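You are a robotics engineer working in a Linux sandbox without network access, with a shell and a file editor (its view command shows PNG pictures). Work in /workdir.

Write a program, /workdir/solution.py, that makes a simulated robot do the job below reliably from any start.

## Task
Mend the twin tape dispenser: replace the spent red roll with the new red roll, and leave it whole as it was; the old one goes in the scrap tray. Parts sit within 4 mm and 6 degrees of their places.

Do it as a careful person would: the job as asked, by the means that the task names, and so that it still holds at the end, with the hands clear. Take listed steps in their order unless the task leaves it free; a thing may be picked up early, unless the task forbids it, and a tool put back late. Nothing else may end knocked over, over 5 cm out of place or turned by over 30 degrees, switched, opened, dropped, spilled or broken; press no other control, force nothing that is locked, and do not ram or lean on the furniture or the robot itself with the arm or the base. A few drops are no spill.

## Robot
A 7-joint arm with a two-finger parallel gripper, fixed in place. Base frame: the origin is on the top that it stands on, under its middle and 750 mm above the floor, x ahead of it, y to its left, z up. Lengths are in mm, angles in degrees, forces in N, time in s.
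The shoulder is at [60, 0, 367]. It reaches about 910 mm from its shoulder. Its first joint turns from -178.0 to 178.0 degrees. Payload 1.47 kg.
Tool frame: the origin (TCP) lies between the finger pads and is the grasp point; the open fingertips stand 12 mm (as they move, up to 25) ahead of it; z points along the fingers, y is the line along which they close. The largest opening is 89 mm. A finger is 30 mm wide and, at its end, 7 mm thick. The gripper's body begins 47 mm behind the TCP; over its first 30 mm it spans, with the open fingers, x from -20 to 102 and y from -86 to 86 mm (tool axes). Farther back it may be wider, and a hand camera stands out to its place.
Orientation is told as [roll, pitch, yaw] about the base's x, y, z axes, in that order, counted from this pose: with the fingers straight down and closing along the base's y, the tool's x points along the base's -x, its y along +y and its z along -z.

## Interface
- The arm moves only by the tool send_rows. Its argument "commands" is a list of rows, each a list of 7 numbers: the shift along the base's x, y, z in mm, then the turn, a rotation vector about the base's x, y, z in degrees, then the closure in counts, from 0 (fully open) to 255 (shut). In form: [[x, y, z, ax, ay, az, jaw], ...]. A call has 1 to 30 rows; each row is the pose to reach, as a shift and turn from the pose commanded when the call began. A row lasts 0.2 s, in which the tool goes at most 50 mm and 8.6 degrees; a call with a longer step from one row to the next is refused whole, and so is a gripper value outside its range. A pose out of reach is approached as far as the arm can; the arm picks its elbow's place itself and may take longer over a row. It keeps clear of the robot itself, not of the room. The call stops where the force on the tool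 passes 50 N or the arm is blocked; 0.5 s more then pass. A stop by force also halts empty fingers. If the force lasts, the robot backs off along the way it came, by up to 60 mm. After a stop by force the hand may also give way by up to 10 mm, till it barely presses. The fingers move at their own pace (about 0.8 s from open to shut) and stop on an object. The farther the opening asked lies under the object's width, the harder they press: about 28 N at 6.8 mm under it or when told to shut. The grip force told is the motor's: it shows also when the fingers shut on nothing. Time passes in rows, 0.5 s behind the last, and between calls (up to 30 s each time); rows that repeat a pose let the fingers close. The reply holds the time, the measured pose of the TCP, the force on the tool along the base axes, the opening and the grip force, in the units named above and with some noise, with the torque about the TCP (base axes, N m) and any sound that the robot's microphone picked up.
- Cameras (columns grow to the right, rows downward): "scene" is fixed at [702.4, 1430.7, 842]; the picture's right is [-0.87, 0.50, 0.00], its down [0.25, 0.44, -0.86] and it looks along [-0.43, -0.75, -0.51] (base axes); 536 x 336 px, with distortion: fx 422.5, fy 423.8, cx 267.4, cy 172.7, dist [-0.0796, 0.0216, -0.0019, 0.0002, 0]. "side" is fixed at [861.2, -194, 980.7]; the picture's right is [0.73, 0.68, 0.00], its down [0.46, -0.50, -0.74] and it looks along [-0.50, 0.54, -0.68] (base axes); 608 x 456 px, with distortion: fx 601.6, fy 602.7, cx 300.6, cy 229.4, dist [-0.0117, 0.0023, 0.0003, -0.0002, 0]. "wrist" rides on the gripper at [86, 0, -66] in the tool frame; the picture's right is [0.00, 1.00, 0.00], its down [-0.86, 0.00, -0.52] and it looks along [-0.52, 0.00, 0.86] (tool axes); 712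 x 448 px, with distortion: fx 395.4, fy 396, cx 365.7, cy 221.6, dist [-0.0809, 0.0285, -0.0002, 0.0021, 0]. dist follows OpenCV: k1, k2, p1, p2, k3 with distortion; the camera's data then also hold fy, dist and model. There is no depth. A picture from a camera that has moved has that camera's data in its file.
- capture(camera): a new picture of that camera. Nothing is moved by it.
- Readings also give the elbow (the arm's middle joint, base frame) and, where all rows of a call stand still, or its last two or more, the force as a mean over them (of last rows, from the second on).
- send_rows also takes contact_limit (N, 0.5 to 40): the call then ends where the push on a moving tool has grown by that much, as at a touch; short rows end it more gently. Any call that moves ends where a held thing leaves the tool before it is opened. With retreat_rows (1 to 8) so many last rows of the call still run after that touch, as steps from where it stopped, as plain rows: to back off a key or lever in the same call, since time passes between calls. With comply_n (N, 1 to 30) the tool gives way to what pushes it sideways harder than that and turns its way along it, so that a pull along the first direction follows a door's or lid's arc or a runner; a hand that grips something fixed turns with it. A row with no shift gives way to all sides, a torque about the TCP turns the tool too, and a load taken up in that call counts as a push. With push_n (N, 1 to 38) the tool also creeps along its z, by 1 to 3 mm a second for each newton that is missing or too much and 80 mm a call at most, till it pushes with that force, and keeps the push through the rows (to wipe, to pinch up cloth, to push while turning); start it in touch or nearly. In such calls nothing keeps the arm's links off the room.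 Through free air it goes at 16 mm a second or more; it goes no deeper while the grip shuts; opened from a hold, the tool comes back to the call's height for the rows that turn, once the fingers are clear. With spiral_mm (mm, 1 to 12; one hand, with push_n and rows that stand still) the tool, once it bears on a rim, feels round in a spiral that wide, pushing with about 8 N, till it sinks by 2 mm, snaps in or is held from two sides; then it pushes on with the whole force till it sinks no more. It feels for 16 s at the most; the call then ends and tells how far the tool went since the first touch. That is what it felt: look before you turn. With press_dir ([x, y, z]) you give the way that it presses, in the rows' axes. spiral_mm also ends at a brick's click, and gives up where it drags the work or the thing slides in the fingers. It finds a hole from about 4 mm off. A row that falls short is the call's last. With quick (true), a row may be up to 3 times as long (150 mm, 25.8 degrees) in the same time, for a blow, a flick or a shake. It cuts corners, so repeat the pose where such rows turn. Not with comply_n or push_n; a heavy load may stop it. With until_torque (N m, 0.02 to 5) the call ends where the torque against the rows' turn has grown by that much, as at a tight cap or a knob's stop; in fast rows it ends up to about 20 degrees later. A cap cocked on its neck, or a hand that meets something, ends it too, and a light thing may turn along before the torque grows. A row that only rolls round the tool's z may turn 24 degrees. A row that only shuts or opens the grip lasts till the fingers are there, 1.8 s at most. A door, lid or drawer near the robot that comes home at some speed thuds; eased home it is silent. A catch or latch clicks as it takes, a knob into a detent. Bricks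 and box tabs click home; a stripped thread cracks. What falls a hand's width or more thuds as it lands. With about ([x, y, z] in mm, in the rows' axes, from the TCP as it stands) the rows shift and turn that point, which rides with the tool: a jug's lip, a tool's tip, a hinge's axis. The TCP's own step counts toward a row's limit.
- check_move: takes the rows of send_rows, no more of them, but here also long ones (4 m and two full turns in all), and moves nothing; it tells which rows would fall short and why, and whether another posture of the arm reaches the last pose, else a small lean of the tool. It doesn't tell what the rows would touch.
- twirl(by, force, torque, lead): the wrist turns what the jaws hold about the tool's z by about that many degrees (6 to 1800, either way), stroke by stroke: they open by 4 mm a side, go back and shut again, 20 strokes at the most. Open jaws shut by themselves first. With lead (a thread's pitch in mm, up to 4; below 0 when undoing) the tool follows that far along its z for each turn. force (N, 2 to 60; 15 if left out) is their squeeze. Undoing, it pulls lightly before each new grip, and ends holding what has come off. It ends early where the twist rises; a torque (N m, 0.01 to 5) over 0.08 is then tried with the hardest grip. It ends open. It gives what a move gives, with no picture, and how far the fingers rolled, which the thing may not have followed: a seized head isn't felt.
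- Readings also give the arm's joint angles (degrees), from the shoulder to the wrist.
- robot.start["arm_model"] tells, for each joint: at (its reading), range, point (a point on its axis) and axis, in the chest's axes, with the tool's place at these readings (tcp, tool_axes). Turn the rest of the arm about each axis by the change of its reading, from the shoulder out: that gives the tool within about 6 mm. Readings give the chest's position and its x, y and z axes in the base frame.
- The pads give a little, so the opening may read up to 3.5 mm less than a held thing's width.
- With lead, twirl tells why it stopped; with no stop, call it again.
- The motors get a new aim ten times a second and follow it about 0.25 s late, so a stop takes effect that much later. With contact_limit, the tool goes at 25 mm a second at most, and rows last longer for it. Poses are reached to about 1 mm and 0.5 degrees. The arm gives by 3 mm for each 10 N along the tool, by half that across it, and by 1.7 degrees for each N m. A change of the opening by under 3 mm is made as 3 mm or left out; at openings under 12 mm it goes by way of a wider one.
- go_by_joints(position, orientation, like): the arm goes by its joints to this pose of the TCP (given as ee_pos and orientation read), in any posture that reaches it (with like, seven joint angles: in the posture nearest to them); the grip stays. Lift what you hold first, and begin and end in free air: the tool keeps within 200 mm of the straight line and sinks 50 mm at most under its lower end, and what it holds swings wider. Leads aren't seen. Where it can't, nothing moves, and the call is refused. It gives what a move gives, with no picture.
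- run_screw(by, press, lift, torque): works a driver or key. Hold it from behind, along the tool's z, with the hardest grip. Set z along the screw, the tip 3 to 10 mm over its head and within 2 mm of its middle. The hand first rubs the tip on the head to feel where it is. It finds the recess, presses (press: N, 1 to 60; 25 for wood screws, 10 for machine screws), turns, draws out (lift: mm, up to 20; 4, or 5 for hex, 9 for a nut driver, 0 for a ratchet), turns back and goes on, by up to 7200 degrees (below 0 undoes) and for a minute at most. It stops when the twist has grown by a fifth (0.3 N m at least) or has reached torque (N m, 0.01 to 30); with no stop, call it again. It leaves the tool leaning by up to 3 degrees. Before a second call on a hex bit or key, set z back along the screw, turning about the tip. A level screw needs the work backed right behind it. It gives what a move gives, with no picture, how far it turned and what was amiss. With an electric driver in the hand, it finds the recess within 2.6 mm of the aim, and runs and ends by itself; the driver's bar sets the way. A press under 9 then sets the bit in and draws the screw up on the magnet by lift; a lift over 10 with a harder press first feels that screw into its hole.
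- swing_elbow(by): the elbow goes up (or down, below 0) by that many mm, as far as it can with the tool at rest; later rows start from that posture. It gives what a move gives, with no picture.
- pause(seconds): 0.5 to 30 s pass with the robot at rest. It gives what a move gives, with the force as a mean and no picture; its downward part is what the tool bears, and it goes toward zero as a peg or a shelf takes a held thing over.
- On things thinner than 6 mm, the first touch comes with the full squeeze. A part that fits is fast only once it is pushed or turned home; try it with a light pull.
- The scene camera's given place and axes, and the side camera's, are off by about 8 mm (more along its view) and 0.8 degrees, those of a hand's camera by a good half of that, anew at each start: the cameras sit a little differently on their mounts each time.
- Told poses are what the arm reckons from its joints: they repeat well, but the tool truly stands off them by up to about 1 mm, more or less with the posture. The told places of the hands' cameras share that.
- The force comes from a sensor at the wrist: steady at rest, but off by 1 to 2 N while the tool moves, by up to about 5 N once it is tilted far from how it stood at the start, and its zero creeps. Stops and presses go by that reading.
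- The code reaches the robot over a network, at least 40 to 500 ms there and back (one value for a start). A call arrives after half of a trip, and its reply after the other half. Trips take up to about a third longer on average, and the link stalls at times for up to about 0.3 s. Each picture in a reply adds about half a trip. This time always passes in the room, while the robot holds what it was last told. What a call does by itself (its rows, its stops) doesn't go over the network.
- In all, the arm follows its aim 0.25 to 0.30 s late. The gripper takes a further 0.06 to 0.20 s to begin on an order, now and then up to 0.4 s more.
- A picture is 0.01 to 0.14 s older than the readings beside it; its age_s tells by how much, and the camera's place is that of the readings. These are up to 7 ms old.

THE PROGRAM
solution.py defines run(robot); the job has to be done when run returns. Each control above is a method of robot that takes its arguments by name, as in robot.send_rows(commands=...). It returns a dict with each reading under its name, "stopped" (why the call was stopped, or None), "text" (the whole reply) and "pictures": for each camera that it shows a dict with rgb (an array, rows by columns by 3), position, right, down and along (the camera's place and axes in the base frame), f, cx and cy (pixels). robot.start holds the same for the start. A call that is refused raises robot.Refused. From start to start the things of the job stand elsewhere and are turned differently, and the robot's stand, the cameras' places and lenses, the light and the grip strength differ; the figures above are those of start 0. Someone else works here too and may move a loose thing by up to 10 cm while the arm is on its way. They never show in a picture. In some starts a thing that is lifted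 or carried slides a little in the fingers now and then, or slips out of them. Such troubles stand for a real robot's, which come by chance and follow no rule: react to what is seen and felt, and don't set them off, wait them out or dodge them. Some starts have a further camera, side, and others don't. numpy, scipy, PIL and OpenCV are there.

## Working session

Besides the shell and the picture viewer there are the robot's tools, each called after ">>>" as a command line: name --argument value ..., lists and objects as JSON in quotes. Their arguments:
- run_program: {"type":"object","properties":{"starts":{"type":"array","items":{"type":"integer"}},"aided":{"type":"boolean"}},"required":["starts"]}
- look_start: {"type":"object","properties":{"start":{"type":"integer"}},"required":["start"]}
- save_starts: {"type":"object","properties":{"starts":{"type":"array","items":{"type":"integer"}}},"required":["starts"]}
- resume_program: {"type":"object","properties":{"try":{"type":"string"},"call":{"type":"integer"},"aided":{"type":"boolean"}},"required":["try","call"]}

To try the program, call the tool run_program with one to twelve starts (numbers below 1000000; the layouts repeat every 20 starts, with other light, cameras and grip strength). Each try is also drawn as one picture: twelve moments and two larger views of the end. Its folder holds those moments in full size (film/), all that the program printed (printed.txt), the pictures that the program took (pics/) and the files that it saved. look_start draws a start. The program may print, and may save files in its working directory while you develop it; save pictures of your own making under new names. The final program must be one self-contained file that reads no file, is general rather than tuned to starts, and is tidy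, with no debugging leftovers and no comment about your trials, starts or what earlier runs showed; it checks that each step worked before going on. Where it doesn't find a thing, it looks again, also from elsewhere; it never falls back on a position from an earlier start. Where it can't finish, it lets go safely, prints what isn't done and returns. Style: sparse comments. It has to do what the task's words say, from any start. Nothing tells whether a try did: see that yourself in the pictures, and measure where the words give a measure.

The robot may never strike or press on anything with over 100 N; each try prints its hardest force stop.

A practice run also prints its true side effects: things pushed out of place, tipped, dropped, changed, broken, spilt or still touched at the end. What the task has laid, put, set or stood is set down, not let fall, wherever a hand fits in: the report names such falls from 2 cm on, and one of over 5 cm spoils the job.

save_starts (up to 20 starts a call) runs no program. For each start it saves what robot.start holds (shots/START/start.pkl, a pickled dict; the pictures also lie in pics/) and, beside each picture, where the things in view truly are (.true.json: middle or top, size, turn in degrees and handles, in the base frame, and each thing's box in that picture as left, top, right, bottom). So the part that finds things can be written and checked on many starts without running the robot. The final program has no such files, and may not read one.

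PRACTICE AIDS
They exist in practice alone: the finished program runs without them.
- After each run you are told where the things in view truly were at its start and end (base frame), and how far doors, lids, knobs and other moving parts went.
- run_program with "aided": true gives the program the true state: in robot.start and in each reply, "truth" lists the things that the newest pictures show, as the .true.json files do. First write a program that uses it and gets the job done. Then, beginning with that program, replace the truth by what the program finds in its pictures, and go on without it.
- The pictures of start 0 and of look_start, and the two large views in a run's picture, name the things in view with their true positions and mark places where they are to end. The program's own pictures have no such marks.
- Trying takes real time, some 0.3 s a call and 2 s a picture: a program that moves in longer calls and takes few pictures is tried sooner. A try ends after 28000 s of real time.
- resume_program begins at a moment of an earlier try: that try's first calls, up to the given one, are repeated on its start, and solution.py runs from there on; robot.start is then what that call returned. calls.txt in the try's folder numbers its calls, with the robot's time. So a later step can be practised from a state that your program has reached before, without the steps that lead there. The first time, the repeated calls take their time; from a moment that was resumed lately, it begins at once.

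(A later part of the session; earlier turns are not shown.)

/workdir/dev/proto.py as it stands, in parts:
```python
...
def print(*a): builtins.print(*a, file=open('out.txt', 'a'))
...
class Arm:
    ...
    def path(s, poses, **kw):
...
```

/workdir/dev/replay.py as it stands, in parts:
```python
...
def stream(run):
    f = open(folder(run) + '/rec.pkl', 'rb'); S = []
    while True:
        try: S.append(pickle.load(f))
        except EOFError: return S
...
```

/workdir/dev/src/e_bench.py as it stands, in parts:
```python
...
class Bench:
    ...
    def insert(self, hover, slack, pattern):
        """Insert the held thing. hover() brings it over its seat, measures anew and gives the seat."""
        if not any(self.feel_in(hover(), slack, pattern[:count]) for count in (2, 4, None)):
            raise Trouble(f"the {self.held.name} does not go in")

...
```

```bash
cd /workdir && cp -r runs/051_* dev/data/; head -70 runs/051_start181/out.txt | cut -c1-220; echo; head -40 runs/051_start193/out.txt | cut -c1-260
```

```text
cwd /workdir/runs/051_start181
SURVEY_BENCH 0 0.0
   19 28.2 calibrate [-0.6 -4.5 -3.   0.2 -0.2  0.2] dispenser at [0. 0. 0.] rise 90 err [0.  0.6 0. ] tilt 0 [0.91]
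   21 31.3 measure_tray tray at [162.5   9.3   0. ] rise 90 err [ 0.5 -0.2  0. ] tilt 0 [1.0]
   23 34.5 spot True 0.96/1 new roll at [-129.7  -18.6   19.6] rise 90 err [ 0.3  0.1 -0.4] tilt 0
   27 40.5 spot True 0.93/2 new roll at [-130.   -18.5   19.6] rise 90 err [ 0.   0.2 -0.4] tilt 0
   28 40.5 choose az -42 lean 0 then [90.  0.]
!! TROUBLE 32 47.9 the new roll has moved ['survey_bench', 'take']
   51 76.0 calibrate [-1.1 -4.6 -2.9  0.2 -0.   0.3] dispenser at [0. 0. 0.] rise 90 err [0.  0.6 0. ] tilt 0 [0.92]
   53 79.1 measure_tray tray at [162.    9.4   0.1] rise 90 err [ 0.  -0.2  0.1] tilt 0 [1.0]
   57 85.2 spot True 0.96/2 new roll at [-136.3   36.2   19.5] rise 90 err [-0.3 -0.1 -0.5] tilt 0
   61 91.3 spot True 0.96/2 new roll at [-136.6   36.    19.6] rise 90 err [-0.5 -0.3 -0.4] tilt 0
   61 91.3 choose False
   62 91.3 choose az 0 lean 0 then None
   66 104.0 feel True short [-0.4  0.5  4.3] f [0.  0.1 0. ]
       68 106.8 ['stopped in row 5: the force on the tool passed its limit at 50 N (the readings are from after the stop); the commanded pose is now'] [-0.2, -0.9, 4.3]
!! TROUBLE 68 106.8 stopped in row 5: the force on the tool passed its limit at 50 N (the readings are from after the stop); the commanded pose is now the measured one ['survey_bench', 'take', 'drag_clear', 'shift', 'mov
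   87 135.5 calibrate [-1.  -4.4 -2.7  0.3 -0.1  0.2] dispenser at [0. 0. 0.] rise 90 err [0.1 0.6 0. ] tilt 0 [0.92]
   89 138.6 measure_tray tray at [162.3   9.    0.1] rise 90 err [ 0.3 -0.2  0.1] tilt 0 [1.0]
   93 144.4 spot True 0.96/2 new roll at [-136.3   36.2   19.6] rise 90 err [-0.3 -0.2 -0.4] tilt 0
   93 144.4 choose False
   94 144.4 choose az 0 lean 0 then None
   98 157.2 feel True short [0.4 0.8 4.1] f [-0.1 -0.4  1.2]
   101 162.0 drag_clear False
!! TROUBLE 101 162.0 there is no room to take the new roll ['survey_bench', 'take']
   120 190.9 calibrate [-1.4 -4.7 -2.9  0.2  0.1  0.2] dispenser at [0. 0. 0.] rise 90 err [ 0.   0.6 -0. ] tilt 0 [0.92]
   122 194.0 measure_tray tray at [162.    9.1   0.1] rise 90 err [-0.  -0.2  0.1] tilt 0 [1.0]
   126 199.8 spot True 0.94/2 new roll at [-136.2   36.5   19.5] rise 90 err [-0.2 -0.1 -0.5] tilt 0
   126 199.8 choose False
   127 199.8 choose az 0 lean 0 then None
   131 212.5 feel True short [-0.1 -0.   4.4] f [ 0.  -0.6 -0.3]
   134 217.4 drag_clear False
!! TROUBLE 134 217.4 there is no room to take the new roll ['survey_bench', 'take']
   153 245.9 calibrate [-1.1 -4.8 -3.2  0.1 -0.1  0.3] dispenser at [0. 0. 0.] rise 90 err [0.1 0.5 0. ] tilt 0 [0.92]
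   155 249.1 measure_tray tray at [162.    9.7   0.2] rise 90 err [ 0.2 -0.1  0.2] tilt 0 [1.0]
   159 254.9 spot True 0.95/2 new roll at [-136.7   36.3   19.6] rise 90 err [-0.5  0.  -0.4] tilt 0
   159 254.9 choose False
   160 254.9 choose az 0 lean 0 then None
   164 268.0 feel True short [-0.7 -0.2  4.4] f [ 0.  -0.2 -0.1]
       166 270.7 ['stopped in row 5: the force on the tool passed its limit at 50 N (the readings are from after the stop); the commanded pose is now'] [-0.1, -0.2, -0.2]
!! TROUBLE 166 270.7 stopped in row 5: the force on the tool passed its limit at 50 N (the readings are from after the stop); the commanded pose is now the measured one ['survey_bench', 'take', 'drag_clear', 'shift', 'mo
   185 299.3 calibrate [-0.8 -4.6 -3.   0.2 -0.1  0. ] dispenser at [0. 0. 0.] rise 90 err [-0.   0.5  0. ] tilt 0 [0.92]
   187 302.3 measure_tray tray at [162.4   8.9   0.2] rise 90 err [ 0.3 -0.1  0.2] tilt 0 [1.0]
   191 308.2 spot True 0.95/2 new roll at [-136.    36.7   19.6] rise 90 err [-0.2 -0.3 -0.4] tilt 0
   191 308.2 choose False
   192 308.2 choose az 0 lean 0 then None
   196 321.3 feel True short [ 0.2 -0.   4.2] f [-0.1 -0.3 -0.2]
   199 326.2 drag_clear False
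!! TROUBLE 199 326.2 there is no room to take the new roll ['survey_bench', 'take']
   218 355.3 calibrate [-1.  -4.6 -3.5  0.2 -0.1  0.4] dispenser at [0. 0. 0.] rise 90 err [0.2 0.6 0. ] tilt 0 [0.92]
   220 358.4 measure_tray tray at [162.1   9.9   0.2] rise 90 err [ 0.3 -0.2  0.2] tilt 0 [1.0]
   224 364.3 spot True 0.96/2 new roll at [-136.9   35.9   19.6] rise 90 err [-0.6 -0.  -0.4] tilt 0
   224 364.3 choose False
   225 364.3 choose az 0 lean 0 then None
   229 377.5 feel True short [-0.2  0.1  4.2] f [ 0.1 -0.6 -0.2]
   232 384.0 drag_clear False
!! TROUBLE 232 384.0 there is no room to take the new roll ['survey_bench', 'take']
   251 412.6 calibrate [-0.6 -4.2 -3.   0.3 -0.2  0.2] dispenser at [0. 0. 0.] rise 90 err [0.  0.6 0. ] tilt 0 [0.92]
   253 415.7 measure_tray tray at [162.5   9.2   0.3] rise 90 err [ 0.5 -0.2  0.3] tilt 0 [1.0]
   257 421.6 spot True 0.97/2 new roll at [-136.4   36.2   19.6] rise 90 err [-0.3 -0.2 -0.4] tilt 0
   257 421.6 choose False
   258 421.6 choose az 0 lean 0 then None
   262 434.8 feel True short [-0.  -0.1  4.4] f [ 0.3 -0.1 -0.3]
   265 439.8 drag_clear False
!! TROUBLE 265 439.8 there is no room to take the new roll ['survey_bench', 'take']
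   284 468.3 calibrate [-1.2 -5.  -3.3  0.1 -0.   0.3] dispenser at [0. 0. 0.] rise 90 err [0.1 0.5 0. ] tilt 0 [0.92]
   286 471.4 measure_tray tray at [162.    9.6   0.3] rise 90 err [ 0.2 -0.1  0.3] tilt 0 [1.0]
   290 477.3 spot True 0.96/2 new roll at [-136.6   36.1   19.6] rise 90 err [-0.4 -0.2 -0.4] tilt 0
   290 477.3 choose False
   291 477.3 choose az 0 lean 0 then None

cwd /workdir/runs/051_start193
SURVEY_BENCH 0 0.0
   18 24.2 calibrate [ 0.7  1.1  7.8  0.1 -0.5  0.7] dispenser at [0. 0. 0.] rise 90 err [0.1 0.5 0. ] tilt 0 [0.91]
   20 27.1 measure_tray tray at [162.4   9.5   0. ] rise 90 err [ 0.5 -0.4  0. ] tilt 0 [1.0]
   22 29.8 spot True 0.94/1 new roll at [-192.6   33.6   15.7] rise 76 err [-0.4 -0.4 -0.3] tilt 14
   26 35.3 spot True 0.93/2 new roll at [-192.4   34.1   15.8] rise 76 err [-0.2  0.1 -0.2] tilt 14
   27 35.3 choose az -91 lean -15 then [ 90. -15.]
   33 50.1 take [ 9.7  0.  17.4] new roll at [-192.4   34.1   15.8] rise 76 err [-0.2  0.1 -0.2] tilt 14 w 56.9 [0.98]
   carry new roll [(155, 155)] 70
   38 58.9 check_hold [ 9.2  0.1 17.9] new roll at [-220.2   81.2   50.6] rise 76 err [ 0.1  0.3 -0.4] tilt 14 [0.94, 0.98, 1.0]
   40 65.3 feel True short [ 0.4  0.7 11.2] f [ 0.3  0.1 -0.2]
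!! SHIFTED [{'name': 'red roll', 'centre': [166.0, 135.0, 10.0], 'size': [54.0, 54.0, 19.0], 'yaw': -86.0, 'tilt': 0, 'foot_top_z': [0.0, 19.0]}]
PARK_HOOD 50 84.2
       54 92.2 ["out of reach, approached as far as the arm can: row 3 (row 3: the arm would meet the robot's body; short by 24.0 mm and 0.0 degree"] [-0.4, 0.5, -0.3]
       55 93.3 ["out of reach, approached as far as the arm can: row 1 (row 1: the arm would meet the robot's body; short by 10.0 mm and 0.0 degree"] [-0.3, 0.4, -0.3]
!! TROUBLE 55 93.3 a pose is out of reach ['park_hood', 'unseat', 'measure_dispenser', 'view_from', '_travel2', 'travel', '_travel2', 'travel', 'lift', 'move', 'halt']
       56 95.0 ["out of reach, approached as far as the arm can: row 1 (row 1: the arm would meet the robot's body; short by 17.0 mm and 0.0 degree"] [-0.2, 0.6, -0.3]
       57 96.0 ["out of reach, approached as far as the arm can: row 1 (row 1: the arm would meet the robot's body; short by 12.0 mm and 0.0 degree"] [-0.3, 0.4, -0.2]
!! TROUBLE 57 96.0 a pose is out of reach ['park_hood', 'unseat', 'measure_dispenser', 'view_from', '_travel2', 'travel', 'lift', 'move', 'halt']
       58 97.8 ["out of reach, approached as far as the arm can: row 1 (row 1: the arm would meet the robot's body; short by 17.0 mm and 0.0 degree"] [-0.3, 0.5, -0.3]
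       59 98.8 ["out of reach, approached as far as the arm can: row 1 (row 1: the arm would meet the robot's body; short by 12.0 mm and 0.0 degree"] [-0.3, 0.5, -0.2]
!! TROUBLE 59 98.8 a pose is out of reach ['park_hood', 'unseat', 'measure_dispenser', 'view_from', '_travel2', 'travel', 'lift', 'move', 'halt']
       60 100.5 ["out of reach, approached as far as the arm can: row 1 (row 1: the arm would meet the robot's body; short by 17.0 mm and 0.0 degree"] [-0.4, 0.5, -0.3]
       61 101.5 ["out of reach, approached as far as the arm can: row 1 (row 1: the arm would meet the robot's body; short by 12.0 mm and 0.0 degree"] [-0.3, 0.4, -0.3]
!! TROUBLE 61 101.5 a pose is out of reach ['park_hood', 'unseat', 'measure_dispenser', 'view_from', '_travel2', 'travel', 'lift', 'move', 'halt']
       62 103.2 ["out of reach, approached as far as the arm can: row 1 (row 1: the arm would meet the robot's body; short by 17.0 mm and 0.0 degree"] [-0.4, 0.4, -0.2]
       63 104.2 ["out of reach, approached as far as the arm can: row 1 (row 1: the arm would meet the robot's body; short by 12.0 mm and 0.0 degree"] [-0.4, 0.4, -0.3]
!! TROUBLE 63 104.2 a pose is out of reach ['park_hood', 'unseat', 'measure_dispenser', 'view_from', '_travel2', 'travel', 'lift', 'move', 'halt']
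       64 106.0 ["out of reach, approached as far as the arm can: row 1 (row 1: the arm would meet the robot's body; short by 17.0 mm and 0.0 degree"] [-0.3, 0.5, -0.3]
       65 106.9 ["out of reach, approached as far as the arm can: row 1 (row 1: the arm would meet the robot's body; short by 12.0 mm and 0.0 degree"] [-0.5, 0.4, -0.3]
!! TROUBLE 65 106.9 a pose is out of reach ['park_hood', 'unseat', 'measure_dispenser', 'view_from', '_travel2', 'travel', 'lift', 'move', 'halt']
       66 108.7 ["out of reach, approached as far as the arm can: row 1 (row 1: the arm would meet the robot's body; short by 17.0 mm and 0.0 degree"] [-0.4, 0.4, -0.3]
       67 109.7 ["out of reach, approached as far as the arm can: row 1 (row 1: the arm would meet the robot's body; short by 12.0 mm and 0.0 degree"] [-0.4, 0.4, -0.3]
!! TROUBLE 67 109.7 a pose is out of reach ['park_hood', 'unseat', 'measure_dispenser', 'view_from', '_travel2', 'travel', 'lift', 'move', 'halt']
       68 111.5 ["out of reach, approached as far as the arm can: row 1 (row 1: the arm would meet the robot's body; short by 17.0 mm and 0.0 degree"] [-0.5, 0.4, -0.3]
       69 112.4 ["out of reach, approached as far as the arm can: row 1 (row 1: the arm would meet the robot's body; short by 12.0 mm and 0.0 degree"] [-0.5, 0.4, -0.2]
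!! TROUBLE 69 112.4 a pose is out of reach ['park_hood', 'unseat', 'measure_dispenser', 'view_from', '_travel2', 'travel', 'lift', 'move', 'halt']
       70 114.2 ["out of reach, approached as far as the arm can: row 1 (row 1: the arm would meet the robot's body; short by 17.0 mm and 0.0 degree"] [-0.5, 0.3, -0.3]
       71 115.2 ["out of reach, approached as far as the arm can: row 1 (row 1: the arm would meet the robot's body; short by 12.0 mm and 0.0 degree"] [-0.4, 0.4, -0.4]
!! TROUBLE 71 115.2 a pose is out of reach ['park_hood', 'unseat', 'measure_dispenser', 'view_from', '_travel2', 'travel', 'lift', 'move', 'halt']
```

View /workdir/runs/051_start181/film.png

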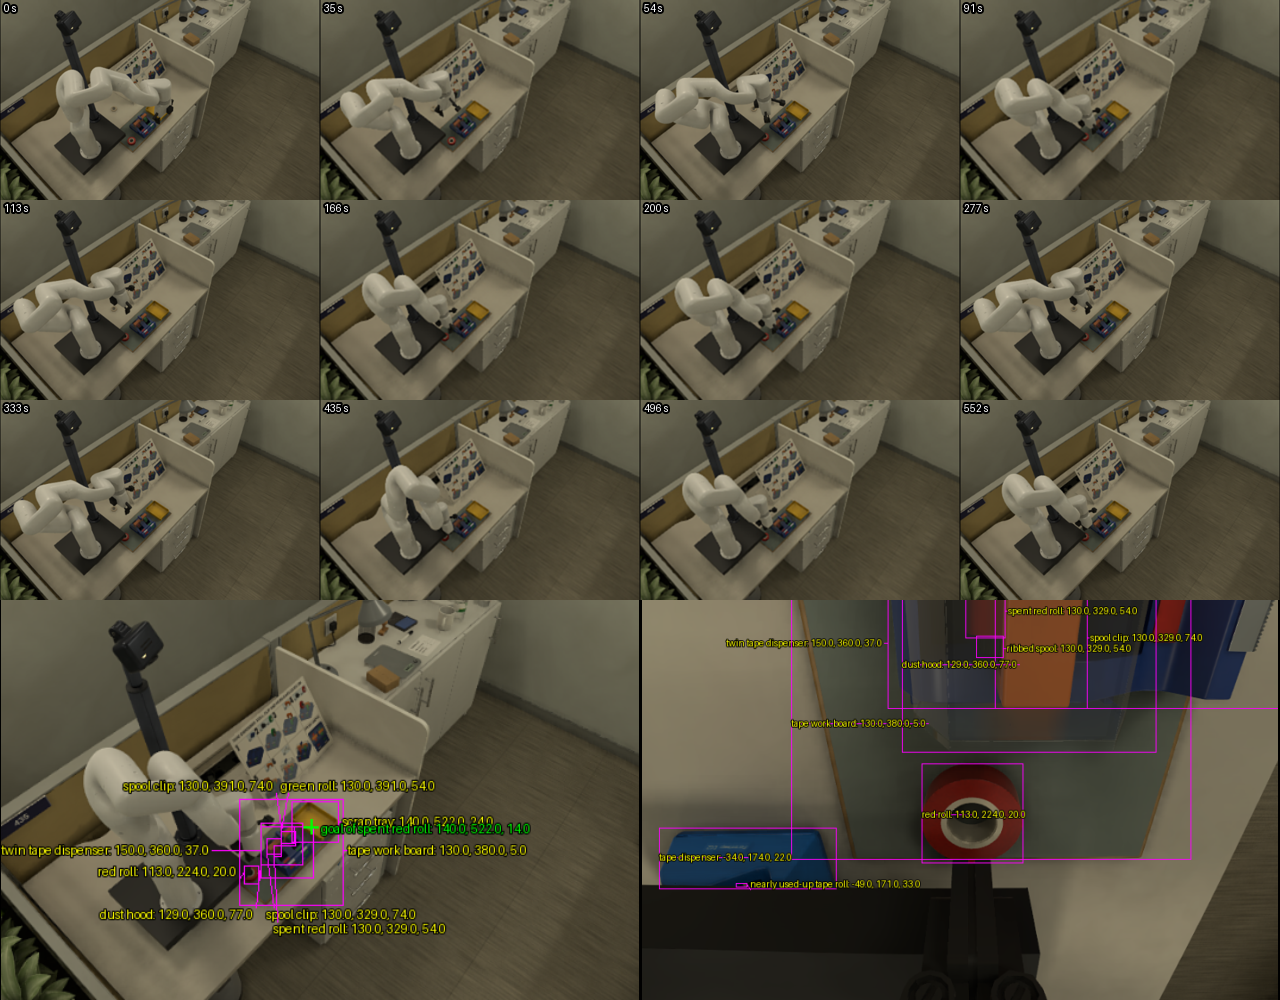

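```bash
cd /workdir && python3 dev/replay.py 051_start181 61 69 | cut -c1-330; python3 dev/replay.py 051_start181 96 101| cut -c1-330;  python3 dev/replay.py 051_start181 227 232| cut -c1-330; echo; python3 dev/replay.py 051_start193 34 55| cut -c1-330; python3 - <<'E'
import sys; sys.path.insert(0,'/workdir/dev')
from replay import *
S=stream('051_start181')
for i in (64,65,66,67,68,100,231): print(i,S[i][2]['joint angles'], S[i][2]['torque'])
print(S[100][2]['text'])
S=stream('051_start193')
for i in range(36,56):
    if 'joint angles' in S[i][2]: print(i,S[i][2]['joint angles'])
print(S[54][2]['text'][:700])
E
```

```text
61 capture {'camera': 'wrist'} | None None None None  
62 check_move 2 rows -> [ -34.5    1.8 -100.9    0.     0.     0.     0. ] {} | None None None None  
63 send_rows 1 rows -> [  0.   0.   0.   0.   0.   0. 255.] {} | 95.4 [148.0, 239.0, 149.6] [0.1, 0.0, 0.0] 0.0  
64 go_by_joints {'position': [114.0, 240.0, 139.0], 'orientation': [0.0, 0.0, -90.0], 'like': [77.0, -19.0, 0.0, 174.0, 0.0, 26.0, -13.0]} | 96.8 [113.4, 239.9, 138.3] [0.0, 0.0, 0.0] 0.0  
65 send_rows 12 rows -> [  0.   0. -60.   0.   0.   0. 255.] {'contact_limit': 5} | 100.1 [114.2, 240.6, 78.9] [0.3, 0.0, -0.1] 0.0  
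66 send_rows 15 rows -> [ -0.6  -0.1 -29.8   0.    0.    0.  255. ] {'contact_limit': 3.5} | 104.0 [113.2, 241.0, 53.4] [0.0, 0.1, 0.0] 0.0 stopped in row 15: the force on the tool changed by as much  
67 send_rows 1 rows -> [  0.   0.  -1.   0.   0.   0. 255.] {} | 105.0 [113.2, 240.9, 53.3] [0.1, -0.4, 2.9] 0.0  
68 send_rows 12 rows -> [  1.4  22.    0.    0.    0.    0.  255. ] {'contact_limit': 8} | 106.8 [113.1, 245.1, 53.0] [-0.2, -0.9, 4.3] 0.0 stopped in row 5: the force on the tool passed its limit at  
69 send_rows 4 rows -> [ -0.1  -0.   40.    0.    0.    0.  255. ] {} | 108.4 [113.0, 244.9, 93.4] [0.0, -0.1, -0.1] 0.0  
96 go_by_joints {'position': [113.0, 241.0, 139.0], 'orientation': [0.0, 0.0, -90.0], 'like': [77.0, -19.0, 0.0, 174.0, 0.0, 26.0, -13.0]} | 150.0 [113.6, 240.9, 139.0] [0.2, 0.1, 0.2] 0.0  
97 send_rows 12 rows -> [  0.   0. -60.   0.   0.   0. 255.] {'contact_limit': 5} | 153.3 [113.4, 240.6, 78.7] [0.1, -0.2, -0.1] 0.0  
98 send_rows 15 rows -> [  0.1   0.1 -29.6   0.    0.    0.  255. ] {'contact_limit': 3.5} | 157.2 [113.9, 241.5, 53.2] [-0.1, -0.4, 1.2] 0.0 stopped in row 15: the force on the tool changed by as much  
99 send_rows 1 rows -> [  0.   0.  -1.   0.   0.   0. 255.] {} | 158.3 [113.6, 241.4, 53.1] [1.7, 0.0, 2.1] 0.0  
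100 send_rows 12 rows -> [  1.3  22.    0.    0.    0.    0.  255. ] {'contact_limit': 8} | 160.0 [113.4, 241.5, 53.2] [0.0, 0.2, 0.2] 0.0 stopped in row 4: the force on the tool changed by as much a 
101 send_rows 6 rows -> [  0.   0.  25.   0.   0.   0. 255.] {} | 162.0 [113.7, 242.1, 77.3] [0.3, -0.3, -0.2] 0.0  
227 go_by_joints {'position': [113.0, 240.0, 139.0], 'orientation': [0.0, 0.0, -90.0], 'like': [77.0, -19.0, 0.0, 174.0, 0.0, 26.0, -12.0]} | 369.9 [113.0, 239.7, 138.0] [0.2, -0.5, -0.4] 0.0  
228 send_rows 13 rows -> [  0.   0. -60.   0.   0.   0. 255.] {'contact_limit': 5} | 373.4 [113.3, 240.4, 79.4] [0.1, -0.5, -0.3] 0.0  
229 send_rows 16 rows -> [  0.1   0.  -30.3   0.    0.    0.  255. ] {'contact_limit': 3.5} | 377.5 [113.2, 240.5, 53.3] [0.1, -0.6, -0.2] 0.0 stopped in row 16: the force on the tool changed by as much  
230 send_rows 1 rows -> [  0.   0.  -1.   0.   0.   0. 255.] {} | 379.3 [113.2, 240.5, 53.2] [-0.1, -1.7, 7.1] 0.0  
231 send_rows 12 rows -> [  1.4  22.    0.    0.    0.    0.  255. ] {'contact_limit': 8} | 381.1 [113.0, 240.9, 53.3] [-0.5, -2.1, 5.2] 0.0 stopped in row 5: the force on the tool changed by as much a 
232 send_rows 6 rows -> [  0.   0.  25.   0.   0.   0. 255.] {} | 384.0 [113.6, 240.8, 77.4] [0.1, -0.5, -0.7] 0.0  

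34 send_rows 2 rows -> [  0.   0.  20.   0.   0.   0. 255.] {} | 51.3 [209.7, 168.2, 54.6] [0.2, 0.1, -0.4] 56.9  
35 send_rows 5 rows -> [  0.   0. 100.   0.   0.   0. 255.] {} | 53.4 [209.5, 167.2, 155.3] [0.1, -0.1, -0.5] 56.9  
36 go_by_joints {'position': [163.0, 140.0, 155.0], 'orientation': [0.0, -15.0, -180.0], 'like': [43.0, -34.0, 0.0, 178.0, 14.0, 49.0, 33.0]} | 54.7 [163.2, 139.9, 154.7] [0.2, 0.0, -0.4] 56.9  
37 send_rows 17 rows -> [  0.    0.  -84.7   0.    0.    0.  255. ] {'contact_limit': 5} | 58.9 [163.4, 140.2, 70.3] [0.2, 0.0, -0.2] 56.9  
38 capture {'camera': 'wrist'} | None None None None  
39 send_rows 1 rows -> [  0.6   0.1   0.    0.    0.    0.  255. ] {} | 60.5 [163.3, 139.9, 70.2] [0.1, -0.1, -0.3] 56.9  
40 send_rows 24 rows -> [  0.4   0.2 -46.7   0.    0.    0.  255. ] {'contact_limit': 3.5} | 65.3 [164.1, 140.8, 34.7] [0.3, 0.1, -0.2] 56.5 stopped in row 20: the force on the tool changed by as much  
41 send_rows 1 rows -> [ 0.  0.  0.  0.  0.  0. 66.] {} | 66.7 [164.1, 140.8, 34.7] [0.1, 0.0, 0.1] 65.5  
42 send_rows 2 rows -> [ 0.  0. 40.  0.  0.  0. 66.] {} | 67.9 [164.3, 139.9, 75.2] [0.3, -0.2, 0.0] 65.5  
43 send_rows 1 rows -> [  0.   0.   0.   0.   0.   0. 255.] {} | 69.7 [164.8, 140.4, 75.3] [0.3, -0.2, -0.1] 0.0  
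44 send_rows 2 rows -> [ 25.3   0.5  -0.2   0.  -15.   -0.  255. ] {} | 72.5 [189.5, 140.5, 74.7] [0.0, 0.1, -0.2] 0.0  
45 send_rows 16 rows -> [ -0.1   0.2 -30.2   0.    0.    0.  255. ] {'contact_limit': 3.5} | 76.4 [189.1, 141.0, 45.1] [0.1, 0.0, 0.0] 0.0  
46 send_rows 1 rows -> [  0.   0.  -1.   0.   0.   0. 255.] {} | 77.4 [189.1, 140.8, 44.1] [-0.2, 0.3, -0.2] 0.0  
47 send_rows 12 rows -> [-22.   0.   0.   0.   0.   0. 255.] {'contact_limit': 8} | 81.7 [167.2, 140.7, 43.3] [-0.1, 0.1, -0.1] 0.0  
48 send_rows 1 rows -> [ 30.   0.  20.   0.   0.   0. 255.] {} | 82.7 [197.5, 141.2, 64.3] [-0.4, 0.4, -0.2] 0.0  
49 send_rows 2 rows -> [  0.   0.  60.   0.   0.   0. 255.] {} | 84.2 [196.7, 141.4, 123.6] [-0.1, 0.3, -0.2] 0.0  
50 capture {'camera': 'wrist'} | None None None None  
51 send_rows 1 rows -> [  0.   0.  20.   0.   0.   0. 255.] {} | 86.2 [196.5, 141.3, 143.6] [-0.1, 0.1, -0.2] 0.0  
52 go_by_joints REFUSED it found no way there; nothing moved
53 send_rows 12 rows -> [ 13.   54.8   6.7   7.2 -11.9   3.8 255. ] {'contact_limit': 10} | 89.7 [210.1, 195.1, 149.8] [0.0, 0.2, -0.3] 0.0  
54 send_rows 5 rows -> [  0.   0. 120.   0.   0.   0. 255.] {} | 92.2 [210.3, 196.0, 198.6] [-0.4, 0.5, -0.3] 0.0  ["out of reach, approached as far as the arm can: row 3 (row 3: the arm would meet the robot's body; short by 24.0 mm and 0.0 degrees)"]
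55 send_rows 7 rows -> [ 21.   21.2  71.4   0.1   0.    0.2 255. ] {} | 93.3 [210.3, 196.0, 199.7] [-0.3, 0.4, -0.3] 0.0  ["out of reach, approached as far as the arm can: row 1 (row 1: the arm would meet the robot's body; short by 10.0 mm and 0.0 degrees)"]
64 [74.8, -19.5, 3.8, 173.9, 2.3, 25.5, -13.9] [0.0, -0.01, 0.01]
65 [72.3, 1.3, 4.4, 173.0, -2.5, 5.6, -10.9] [0.0, 0.04, 0.02]
66 [77.8, 10.7, -2.6, 171.4, -8.5, -2.3, -6.4] [-0.01, 0.0, 0.02]
67 [77.8, 10.8, -2.6, 171.4, -8.5, -2.4, -6.4] [-0.02, 0.04, 0.01]
68 [77.6, 11.0, -2.1, 170.7, -8.4, -1.8, -6.2] [0.01, 0.02, 0.01]
100 [77.0, 10.7, -1.1, 171.0, -5.8, -1.2, -8.4] [0.01, 0.02, 0.02]
231 [77.4, 10.6, -0.1, 171.2, -0.8, -1.5, -11.7] [0.08, 0.02, 0.01]
time_s: 160.0
ee_pos: [113.4, 241.5, 53.2]
orientation: [0.0, -0.5, -89.9]
ft_force: [0.0, 0.2, 0.2]
torque: [0.01, 0.02, 0.02]
grip_width: 0.0
grasp_force: 21.8
joint angles: [77.0, 10.7, -1.1, 171.0, -5.8, -1.2, -8.4]
elbow: [85.1, 102.8, 645.1]
joints allow a turn about the tool's z of: [10.0, 0.0]
chest position: [-0.0, -0.1, 367.1]
chest axes: [[1.0, 0.0, 0.0], [0.0, 1.0, 0.0], [0.0, 0.0, 1.0]]
stops so far: 1, the hardest at 50 N
stopped in row 4: the force on the tool changed by as much as was asked; the commanded pose now lies on the row's line, as far along as the tool got
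36 [41.6, -34.4, 2.0, 177.8, 15.2, 48.6, 32.1]
37 [53.3, -1.4, -1.4, 175.9, 38.8, 18.8, 13.5]
39 [53.3, -1.4, -1.4, 175.9, 38.9, 18.8, 13.4]
40 [51.1, 13.9, 6.4, 169.3, 65.9, 12.1, -8.9]
41 [51.1, 13.9, 6.4, 169.3, 65.9, 12.1, -8.9]
42 [53.2, -3.7, -2.6, 176.5, 34.7, 20.1, 16.5]
43 [53.1, -3.6, -2.6, 176.4, 34.7, 20.2, 16.4]
44 [91.1, -3.1, -62.7, 179.4, -52.3, 3.7, 80.9]
45 [68.0, 14.2, -30.7, 178.8, -33.1, -13.3, 70.5]
46 [67.9, 14.7, -30.6, 178.7, -33.1, -13.7, 70.6]
47 [107.7, 44.4, -65.3, 172.5, -72.7, -41.8, 117.9]
48 [106.0, 42.9, -73.8, 167.4, -87.6, -41.0, 124.7]
49 [123.3, 37.6, -96.0, 163.5, -114.8, -42.1, 148.0]
51 [129.9, 33.8, -102.7, 161.2, -124.9, -41.7, 157.9]
53 [153.0, 28.9, -114.9, 163.3, -118.8, -28.3, 160.0]
54 [162.5, 34.2, -125.3, 157.8, -133.2, -37.9, 175.5]
55 [162.5, 34.4, -125.4, 157.7, -133.3, -38.2, 175.5]
time_s: 92.2
ee_pos: [210.3, 196.0, 198.6]
orientation: [-6.8, 12.1, -177.1]
ft_force: [-0.4, 0.5, -0.3]
torque: [-0.07, -0.07, -0.02]
grip_width: 0.0
grasp_force: 19.8
joint angles: [162.5, 34.2, -125.3, 157.8, -133.2, -37.9, 175.5]
elbow: [-60.0, 83.0, 627.1]
out of reach, approached as far as the arm can: row 3 (row 3: the arm would meet the robot's body; short by 24.0 mm and 0.0 degrees)
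joints allow a turn about the tool's z of: [0.0, -360.0]
chest position: [0.1, 0.1, 366.9]
chest axes: [[1.0, 0.0, 0.0], [0.0, 1.0, 0.0], [0.0, 0.0, 1.0]]
```

```bash
cd /workdir
cat > solution.py <<'E'
import numpy as np
def run(robot):
    s=robot.start
    print(s['joint angles'], s['elbow'])
    for by in (100,100):
        try:
            r=robot.swing_elbow(by=by); print(r['joint angles'], r['elbow'], r['ee_pos'], r['text'].split('\n')[-1][:200])
        except robot.Refused as e: print('refused',e)
    try:
        r=robot.send_rows(commands=[[0,0,20*k,0,0,0,255] for k in range(1,6)]); print(r['joint angles'], r['elbow'], r['ee_pos'], [l for l in r['text'].split('\n') if 'reach' in l])
        r=robot.go_by_joints(position=[250,360,270],orientation=[0,0,180],like=[55,-10,0,130,0,50,55]); print(r['joint angles'], r['elbow'], r['ee_pos'])
        r=robot.swing_elbow(by=100); print(r['joint angles'], r['elbow'], r['ee_pos'], r['stopped'], r['text'].split('\n')[-1][:200])
    except robot.Refused as e: print('refused',e)
E
sed -n 50,58p runs/051_start193/calls.txt | cut -c1-150
```

```text
50 84.4 s capture
51 86.2 s send_rows
52 89.7 s send_rows
53 92.2 s send_rows
54 93.3 s send_rows
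55 95.0 s send_rows
56 96.0 s send_rows
57 97.8 s send_rows
58 98.8 s send_rows
```

>>> resume_program --try "051_start193" --call 55 --aided true

```text
start 193: the program ran to its end; ended at 103 s after 5 calls; force stops 0; side effects: none; picture: runs/052_start193/film.png
truly, at the start (base frame, mm): ribbed spool middle [230.0, 391.0, 54.0], turned 67.0 degrees; ribbed spool middle [230.0, 329.0, 54.0], turned 67.0 degrees; green roll middle [230.0, 391.0, 54.0], turned 67.0 degrees; spool clip middle [230.0, 391.0, 74.0], turned 90.0 degrees; red roll middle [215.0, 168.0, 16.0], turned -87.0 degrees; spool clip middle [230.0, 329.0, 74.0], turned 90.0 degrees; dust hood middle [229.0, 360.0, 77.0], turned 90.0 degrees; spent red roll middle [230.0, 329.0, 54.0], turned 67.0 degrees; scrap tray top [240.0, 522.0, 14.0], turned 90.0 degrees; twin tape dispenser middle [250.0, 360.0, 37.0], turned 90.0 degrees; scrap tray middle [240.0, 522.0, 24.0], turned 90.0 degrees; tape work board middle [230.0, 380.0, 5.0], turned 90.0 degrees; tape dispenser leaflet middle [-24.0, 596.0, 133.0], turned 87.0 degrees
truly, at the end (base frame, mm): ribbed spool middle [230.0, 391.0, 54.0], turned 67.0 degrees; ribbed spool middle [230.0, 329.0, 54.0], turned 67.0 degrees; green roll middle [230.0, 391.0, 54.0], turned 67.0 degrees; spool clip middle [230.0, 391.0, 74.0], turned 90.0 degrees; red roll middle [166.0, 135.0, 10.0], turned -86.0 degrees; spool clip middle [230.0, 329.0, 74.0], turned 90.0 degrees; dust hood middle [229.0, 360.0, 77.0], turned 90.0 degrees; spent red roll middle [230.0, 329.0, 54.0], turned 67.0 degrees; scrap tray top [240.0, 522.0, 14.0], turned 90.0 degrees; twin tape dispenser middle [250.0, 360.0, 37.0], turned 90.0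 degrees; tape work board middle [230.0, 380.0, 5.0], turned 90.0 degrees; scrap tray middle [240.0, 522.0, 24.0], turned 90.0 degrees; tape dispenser middle [66.0, 174.0, 22.0], turned 91.0 degrees; full tape roll middle [-17.0, 343.0, 6.0], turned 90.0 degrees; tape dispenser leaflet middle [-24.0, 596.0, 133.0], turned 87.0 degrees
[162.6, 34.0, -125.5, 157.5, -133.7, -38.3, 175.5] [-59.2, 82.0, 627.0]
[162.6, 34.0, -125.5, 157.5, -133.7, -38.3, 175.5] [-59.2, 82.0, 627.0] [210.4, 196.5, 200.5] chest axes: [[1.0, 0.0, 0.0], [0.0, 1.0, 0.0], [0.0, 0.0, 1.0]]
[162.6, 34.0, -125.5, 157.5, -133.7, -38.3, 175.5] [-59.2, 82.0, 627.0] [210.4, 196.5, 200.5] chest axes: [[1.0, 0.0, 0.0], [0.0, 1.0, 0.0], [0.0, 0.0, 1.0]]
[162.5, 34.2, -125.8, 157.4, -133.8, -38.6, 175.4] [-60.0, 81.9, 627.1] [211.1, 196.1, 201.7] ["out of reach, approached as far as the arm can: row 1 (row 1: the arm would meet the robot's body; short by 19.0 mm and 0.0 degrees)"]
[56.8, -8.0, 5.3, 135.6, 0.8, 52.2, 61.9] [62.1, 12.1, 663.9] [250.0, 359.8, 270.7]
[56.9, -8.0, 5.2, 135.6, 0.8, 52.2, 61.4] [62.1, 12.1, 663.9] [250.2, 359.7, 270.2] None chest axes: [[1.0, 0.0, 0.0], [0.0, 1.0, 0.0], [0.0, 0.0, 1.0]]
```

```bash
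cd /workdir && for f in $(grep -l drag_clear runs/*/out.txt | grep -v -E "049_start281|051"); do echo "== $f"; grep -B4 -A3 "drag_clear" $f | cut -c1-170 | head -40; done
```

```text
== runs/039_start163/out.txt
!! TROUBLE 233 370.9 the part slipped out of the fingers ['refit_clip', 'shift', 'move', 'read', 'halt']
   243 388.5 spot True clip at [303.9 -62.2  24.5] rise 0 err [ 0.9  0.1 -0.5] tilt 90 [0.99, 1.0, 0.96, 0.97]
   243 388.5 choose False
   247 400.4 feel True short [-0.2 -0.5  4.4] f [0.3 0.2 0.3]
   250 406.4 drag_clear False
!! TROUBLE 250 406.4 there is no room to take the clip ['refit_clip', 'take']
   256 416.4 spot True clip at [281.1 -59.4  24.5] rise 0 err [ 0.1 -0.3 -0.5] tilt 90 [0.97, 0.03, 0.99, 0.99]
   256 416.4 choose False
   260 428.0 feel True short [ 1.  -0.2  4.7] f [0.4 0.2 0.2]
   263 434.1 drag_clear False
!! TROUBLE 263 434.1 there is no room to take the clip ['refit_clip', 'take']
   268 439.1 spot True clip at [257.6 -56.4  24.5] rise -0 err [ 0.5  0.5 -0.5] tilt 90 [0.99, 0.05, 0.97, 0.97]
   268 439.1 choose False
   271 446.9 feel True short [0.6 0.3 4.5] f [0.4 0.6 0.4]
   274 453.1 drag_clear False
!! TROUBLE 274 453.1 there is no room to take the clip ['refit_clip', 'take']
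   279 458.6 spot True clip at [239.  -55.   24.5] rise -0 err [-0.1 -0.3 -0.5] tilt 90 [0.97, 0.12, 0.92, 0.91]
   279 458.6 choose False
   282 466.5 feel True short [0.5 0.2 4.6] f [0.5 0.2 0.3]
   285 472.6 drag_clear False
!! TROUBLE 285 472.6 there is no room to take the clip ['refit_clip', 'take']
   290 478.4 spot True clip at [242.8 -50.5  24.5] rise -0 err [ 0.7  0.2 -0.5] tilt 90 [0.92, 0.91, 0.95, 0.96]
   290 478.4 choose False
   293 486.1 feel True short [ 0.6 -0.1  4.8] f [0.4 0.1 0.6]
   296 492.2 drag_clear False
!! TROUBLE 296 492.2 there is no room to take the clip ['refit_clip', 'take']
RECOVER 296 492.2
cpu 23.970134453
== runs/040_start165/out.txt
   100 141.5 spot True 0.95/2 clip at [249.4 -82.5  17.2] rise -90 err [0.1 0.4 0.2] tilt 180
   100 141.5 choose False
   100 141.5 choose False
   103 147.9 feel True short [-0.   0.7 12.2] f [0.  0.1 1. ]
   106 153.7 drag_clear False
!! TROUBLE 106 153.7 there is no room to take the clip ['refit_clip', 'stand_clip', 'take']
   111 158.1 spot True 0.97/2 clip at [ 261.4 -100.4   17.2] rise -90
   111 158.1 choose False
   111 158.1 choose False
   114 164.4 feel True short [-0.3  0.6 11.8] f [-0.1  0.3  0.3]
   117 170.3 drag_clear False
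!! TROUBLE 117 170.3 there is no room to take the clip ['refit_clip', 'stand_clip', 'take']
   122 174.6 spot True 0.97/2 clip at [ 275.7 -115.9   17.2] rise -90
   122 174.6 choose False
   122 174.6 choose False
   125 181.4 feel True short [ 0.2  0.6 11.9] f [ 0.2 -0.4  1. ]
       127 184.9 ['out of reach, approached as far as the arm can: row 10 (row 10: the arm is stretched; short by 4.0 mm and 0.0 degrees)'] [-0.4, -0.4, 3.2]
!! TROUBLE 127 184.9 a pose is out of reach ['refit_clip', 'stand_clip', 'take', 'drag_clear', 'shift', 'move', 'halt']
   132 189.4 spot True 0.98/2 clip at [ 283.7 -125.9   17.2] rise -90
   132 189.4 choose False
   132 189.4 choose False
   135 196.1 feel True short [ 0.2  0.1 12. ] f [-0.1  0.2  0.3]
   138 199.7 drag_clear False
!! TROUBLE 138 199.7 there is no room to take the clip ['refit_clip', 'stand_clip', 'take']
   143 204.2 spot True 0.96/2 clip at [ 282.6 -125.5   17.2] rise -90
   143 204.2 choose False
   143 204.2 choose False
   146 210.9 feel True short [ 0.2  0.4 12. ] f [ 0.1 -0.3  0.9]
   149 215.3 drag_clear False
!! TROUBLE 149 215.3 there is no room to take the clip ['refit_clip', 'stand_clip', 'take']
RECOVER 149 215.3
cpu 13.263273948
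== runs/040_start167/out.txt
   97 166.5 spot True 0.95/2 clip at [252.5 -60.3  17.2] rise -90 err [ 0.3 -0.3  0.2] tilt 180
   101 173.2 spot True 0.93/2 clip at [252.1 -60.4  17.2] rise -90 err [-0.1 -0.5  0.2] tilt 180
   101 173.2 choose False
   101 173.2 choose False
   105 183.7 drag_clear False
!! TROUBLE 105 183.7 there is no room to take the clip ['refit_clip', 'stand_clip', 'take']
   110 189.0 spot True 0.98/2 clip at [ 279.2 -120.    17.2] rise -90 err [-0.3 -0.7  0.2] tilt 180
   114 196.0 spot True 0.98/2 clip at [ 279.  -119.7   17.2] rise -90 err [-0.4 -0.4  0.2] tilt 180
   114 196.0 choose False
   114 196.0 choose False
   117 203.3 feel True short [ 0.4  0.8 11.4] f [0.  0.  0.3]
       119 207.6 ['out of reach, approached as far as the arm can: row 7 (row 7: the arm is stretched; short by 4.0 mm and 0.0 degrees)'] [-0.5, -0.4, 3.5]
!! TROUBLE 119 207.6 a pose is out of reach ['refit_clip', 'stand_clip', 'take', 'drag_clear', 'shift', 'move', 'halt']
   124 214.4 spot True 0.98/2 clip at [ 285.1 -127.6   17.2] rise -90 err [-0.2 -0.2  0.2] tilt 180
   124 214.4 choose False
   124 214.4 choose False
   127 222.4 feel True short [-0.1  0.8 11.9] f [0.2 0.2 0.5]
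   130 226.9 drag_clear False
!! TROUBLE 130 226.9 there is no room to take the clip ['refit_clip', 'stand_clip', 'take']
   135 233.3 spot True 0.97/2 clip at [ 285.6 -127.1   17.2] rise -90 err [ 0.2 -0.8  0.2] tilt 180
   135 233.3 choose False
   135 233.3 choose False
   138 240.1 feel True short [ 0.   0.5 11.8] f [ 0.  -0.3  0.5]
   141 244.5 drag_clear False
!! TROUBLE 141 244.5 there is no room to take the clip ['refit_clip', 'stand_clip', 'take']
   146 250.1 spot True 0.95/2 clip at [ 285.6 -127.8   17.2] rise -90
   146 250.1 choose False
   146 250.1 choose False
   149 257.2 feel True short [ 0.2  0.9 12.1] f [0.1 0.  1. ]
   152 261.4 drag_clear False
!! TROUBLE 152 261.4 there is no room to take the clip ['refit_clip', 'stand_clip', 'take']
RECOVER 152 261.4
cpu 14.281536594
== runs/040_start168/out.txt
   71 102.8 spot True 0.90/4 clip at [-149.4   16.1   18.9] rise 0 err [-0.6  1.3 -0.1] tilt 90
   75 116.4 spot True 0.95/2 clip at [-149.2   15.7   18.9] rise 0 err [-0.5  0.9 -0.1] tilt 90
   75 116.4 choose False
   80 130.2 feel True short [-0.5 -0.6  4.5] f [-0.2  0.4  0.2]
   83 134.6 drag_clear False
!! TROUBLE 83 134.6 there is no room to take the clip ['park_clip', 'stand_clip', 'take']
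       84 136.0 ["out of reach, approached as far as the arm can: row 3 (row 3: the arm would meet the robot's body; short by 4.0 mm and 0.0 degrees"] [0.0, 0.3, -0.3]
       85 137.0 ["out of reach, approached as far as the arm can: row 1 (row 1: the arm can't take that pose from this posture; short by 10.0 mm and"] [-0.2, 0.3, -0.2]
== runs/041_start171/out.txt
!! TROUBLE 86 156.4 the part slipped out of the fingers ['refit_clip', 'shift', 'move', 'read', 'halt']
   94 174.2 spot True 0.97/2 clip at [267.2 -31.8  17.2] rise -90 err [ 0.1 -0.4  0.2] tilt 180
   94 174.2 choose False
   94 174.2 choose False
   95 174.2 drag_clear False
!! TROUBLE 95 174.2 there is no room to take the clip ['refit_clip', 'right_clip', 'take']
   100 189.0 spot True 0.96/2 clip at [267.3 -32.4  17.2] rise -90 err [ 0.2 -1.   0.2] tilt 180
   100 189.0 choose False
   100 189.0 choose False
   101 189.0 drag_clear False
!! TROUBLE 101 189.0 there is no room to take the clip ['refit_clip', 'right_clip', 'take']
   106 202.1 spot True 0.95/2 clip at [267.2 -32.2  17.2] rise -90 err [ 0.1 -0.8  0.2] tilt 180
   106 202.1 choose False
   106 202.1 choose False
   107 202.1 drag_clear False
!! TROUBLE 107 202.1 there is no room to take the clip ['refit_clip', 'right_clip', 'take']
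   112 215.5 spot True 0.97/2 clip at [267.2 -32.3  17.2] rise -90 err [ 0.1 -0.8  0.2] tilt 180
   112 215.5 choose False
   112 215.5 choose False
   113 215.5 drag_clear False
!! TROUBLE 113 215.5 there is no room to take the clip ['refit_clip', 'right_clip', 'take']
   118 228.0 spot True 0.95/2 clip at [267.  -32.2  17.2] rise -90 err [-0.  -0.8  0.2] tilt 180
   118 228.0 choose False
   118 228.0 choose False
   119 228.0 drag_clear False
!! TROUBLE 119 228.0 there is no room to take the clip ['refit_clip', 'right_clip', 'take']
RECOVER 119 228.0
cpu 42.989927167
== runs/042_start168/out.txt
   70 104.7 spot True 0.90/2 clip at [ 17.9 160.9   8.9] rise 0 err [-0.   0.7 -0.1] tilt 90
   70 104.7 choose False
   70 104.7 choose False
   70 104.7 choose False
   70 104.7 drag_clear False
!! TROUBLE 70 104.7 there is no room to take the clip ['park_clip', 'right_clip', 'take']
   74 110.1 spot True 0.91/2 clip at [ 17.9 160.9   8.9] rise 0 err [-0.   0.6 -0.1] tilt 90
   74 110.1 choose False
   74 110.1 choose False
   74 110.1 choose False
   74 110.1 drag_clear False
!! TROUBLE 74 110.1 there is no room to take the clip ['park_clip', 'right_clip', 'take']
   78 115.4 spot True 0.89/2 clip at [ 17.7 161.    8.9] rise 0 err [-0.2  0.7 -0.1] tilt 90
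   78 115.4 choose False
   78 115.4 choose False
   78 115.4 choose False
   78 115.4 drag_clear False
!! TROUBLE 78 115.4 there is no room to take the clip ['park_clip', 'right_clip', 'take']
   82 120.5 spot True 0.90/2 clip at [ 17.9 161.    8.9] rise 0 err [-0.   0.7 -0.1] tilt 90
   82 120.5 choose False
   82 120.5 choose False
   82 120.5 choose False
   82 120.5 drag_clear False
!! TROUBLE 82 120.5 there is no room to take the clip ['park_clip', 'right_clip', 'take']
   86 125.8 spot True 0.90/2 clip at [ 17.8 160.9   8.9] rise 0 err [-0.1  0.7 -0.1] tilt 90
   86 125.8 choose False
   86 125.8 choose False
   86 125.8 choose False
   86 125.8 drag_clear False
!! TROUBLE 86 125.8 there is no room to take the clip ['park_clip', 'right_clip', 'take']
   90 131.2 spot True 0.92/2 clip at [ 17.9 160.9   8.9] rise 0 err [-0.   0.7 -0.1] tilt 90
   90 131.2 choose False
   90 131.2 choose False
   90 131.2 choose False
   90 131.2 drag_clear False
!! TROUBLE 90 131.2 there is no room to take the clip ['park_clip', 'right_clip', 'take']
   94 137.3 spot True 0.88/2 clip at [ 18.  160.8   8.9] rise 0 err [ 0.1  0.6 -0.1] tilt 90
   94 137.3 choose False
   94 137.3 choose False
   94 137.3 choose False
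== runs/042_start171/out.txt
   97 184.1 choose False
   97 184.1 choose False
   98 184.1 choose az -78 lean 0 then None
   101 196.6 feel True short [-0.2  0.2  4.5] f [0.1 0.3 0.5]
   104 202.9 drag_clear False
!! TROUBLE 104 202.9 there is no room to take the clip ['refit_clip', 'right_clip', 'take']
   109 209.5 spot True 0.95/2 clip at [248.8 -69.1   8.9] rise -0 err [-0.1 -0.7 -0.1] tilt 90
   109 209.5 choose False
   109 209.5 choose False
   110 209.5 choose az 66 lean 0 then None
   113 224.2 feel True short [-0.4  0.5  4.6] f [0.7 0.3 0.6]
   116 231.0 drag_clear False
!! TROUBLE 116 231.0 there is no room to take the clip ['refit_clip', 'right_clip', 'take']
   122 244.6 spot True 0.92/2 clip at [244.1 -86.5   8.9] rise 0 err [ 0.2 -1.1 -0.1] tilt 90
   122 244.6 choose False
== runs/043_start208/out.txt
   126 187.1 spot True 0.91/2 new roll at [-11.9 165.4   9.5] rise -90 err [ 1.  -0.3 -0.5] tilt 0
   130 192.8 spot True 0.85/2 new roll at [-11.9 165.2   9.5] rise -90 err [ 1.  -0.5 -0.5] tilt 0
   130 192.8 choose False
   130 192.8 choose False
   130 192.8 drag_clear False
!! TROUBLE 130 192.8 there is no room to take the new roll ['fit_spool', 'lay_new_roll', 'take']
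   134 196.7 spot True 0.85/2 new roll at [-11.9 165.2   9.5] rise -90 err [ 1.  -0.4 -0.5] tilt 0
   135 196.7 choose az -175 lean -15 then [-90. -15.]
== runs/045_start174/out.txt
   69 127.8 spot True 0.95/2 hood at [382.4  81.9  62.3] rise 90 err [-0.8 -0.5  0. ] tilt 0
   69 127.8 choose False
   70 127.8 choose az -43 lean 25 then None
   73 141.4 feel True short [-0.7  1.4  3.7] f [-0.3 -0.1  1. ]
   76 147.2 drag_clear False
!! TROUBLE 76 147.2 there is no room to take the hood ['refit_hood', 'take']
   79 151.2 check_dispenser True rise 90 err [-0.8  0.7  0. ] tilt 0 [1.0]
   84 159.6 spot True 0.92/2 hood at [367.2  66.   62.3] rise 90 err [-0.8 -0.7 -0. ] tilt 0
   84 159.6 choose False
   85 159.6 choose az 28 lean 25 then None
   89 175.7 feel True short [-0.2  1.1  3.5] f [0.4 0.  0.6]
   92 181.3 drag_clear False
!! TROUBLE 92 181.3 there is no room to take the hood ['refit_hood', 'take']
   95 186.2 check_dispenser True rise 90 err [-0.5  0.6  0. ] tilt 0 [1.0]
   99 194.1 spot True 0.88/2 hood at [346.2  55.8  62.3] rise 90 err [-0.5 -0.4  0. ] tilt 0
   99 194.1 choose False
   100 194.1 choose az 15 lean 25 then None
   104 209.6 feel True short [0.3 0.7 3.8] f [0.1 0.2 0.7]
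   107 215.2 drag_clear False
!! TROUBLE 107 215.2 there is no room to take the hood ['refit_hood', 'take']
   110 219.7 check_dispenser True rise 90 err [-0.5  0.7  0. ] tilt 0 [0.99]
   114 227.3 spot True 0.93/2 hood at [323.5  50.1  62.3] rise 90 err [-0.2 -0.1 -0. ] tilt 0
   114 227.3 choose False
   115 227.3 choose az 10 lean 25 then None
   119 242.4 feel True short [0.3 0.7 4. ] f [0.5 0.3 0.7]
   122 248.1 drag_clear False
!! TROUBLE 122 248.1 there is no room to take the hood ['refit_hood', 'take']
   125 252.6 check_dispenser True rise 90 err [-0.8  0.6  0. ] tilt 0 [0.98]
   129 260.6 spot True 0.91/2 hood at [300.8  46.   62.3] rise 90 err [-1.2 -0.9 -0. ] tilt 0
   129 260.6 choose False
   130 260.6 choose az 9 lean 0 then None
   133 271.1 feel True short [0.1 0.5 3.7] f [ 0.2 -0.4  1. ]
   136 276.9 drag_clear False
!! TROUBLE 136 276.9 there is no room to take the hood ['refit_hood', 'take']
   139 281.1 check_dispenser True rise 90 err [-0.4  0.8  0. ] tilt 0 [0.98]
   145 290.1 spot True 0.94/2 hood at [286.1  43.2  62.3] rise 90 err [-0.6 -0.8 -0. ] tilt 0
== runs/048_start253/out.txt
   274 393.3 spot True 0.92/2 hood at [365.6  73.4  62.3] rise 90 err [-1.3 -1.5 -0. ] tilt 0
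   274 393.3 choose False
   275 393.3 choose az 38 lean 25 then None
   279 410.1 feel True short [-0.1  0.5  3.7] f [-0.4 -0.4  0.4]
   282 415.5 drag_clear False
!! TROUBLE 282 415.5 there is no room to take the hood ['refit_hood', 'take']
   285 420.5 check_dispenser True rise 90 err [-0.5  0.2  0. ] tilt 0 [0.98]
   289 427.3 spot True 0.90/2 hood at [347.7  60.6  62.3] rise 90 err [-1.3 -1.6 -0. ] tilt 0
== runs/048_start264/out.txt
   282 449.3 spot True 0.82/2 hood at [330.7  27.2  62.3] rise 90 err [ 0.3 -0.3 -0. ] tilt 0
   282 449.3 choose False
   283 449.3 choose az 2 lean 25 then None
   286 463.9 feel True short [-0.3  0.2  4.5] f [0.1 0.2 1.2]
   289 469.7 drag_clear False
!! TROUBLE 289 469.7 there is no room to take the hood ['refit_hood', 'take']
   292 474.7 check_dispenser True .] rise 90 err [0.3 0.8 0. ] tilt 0 [0.99]
   297 485.8 spot True 0.66/2 hood at [307.9  26.8  62.3] rise 90 err [ 0.2 -0.  -0. ] tilt 0
   304 501.5 spot True 0.78/4 hood at [307.9  27.   62.3] rise 90 err [ 0.2  0.1 -0. ] tilt 0
   304 501.5 choose False
   305 501.5 choose az 2 lean 25 then None
   309 519.4 feel True short [-0.3  0.7  4.3] f [ 0.  -0.6  1.3]
   312 525.0 drag_clear False
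!! TROUBLE 312 525.0 there is no room to take the hood ['refit_hood', 'take']
   315 529.4 check_dispenser True .] rise 90 err [0.2 1.1 0. ] tilt 0 [0.98]
   320 539.7 spot True 0.63/2 hood at [285.8  26.3  62.3] rise 90 err [ 0.  0. -0.] tilt 0
```

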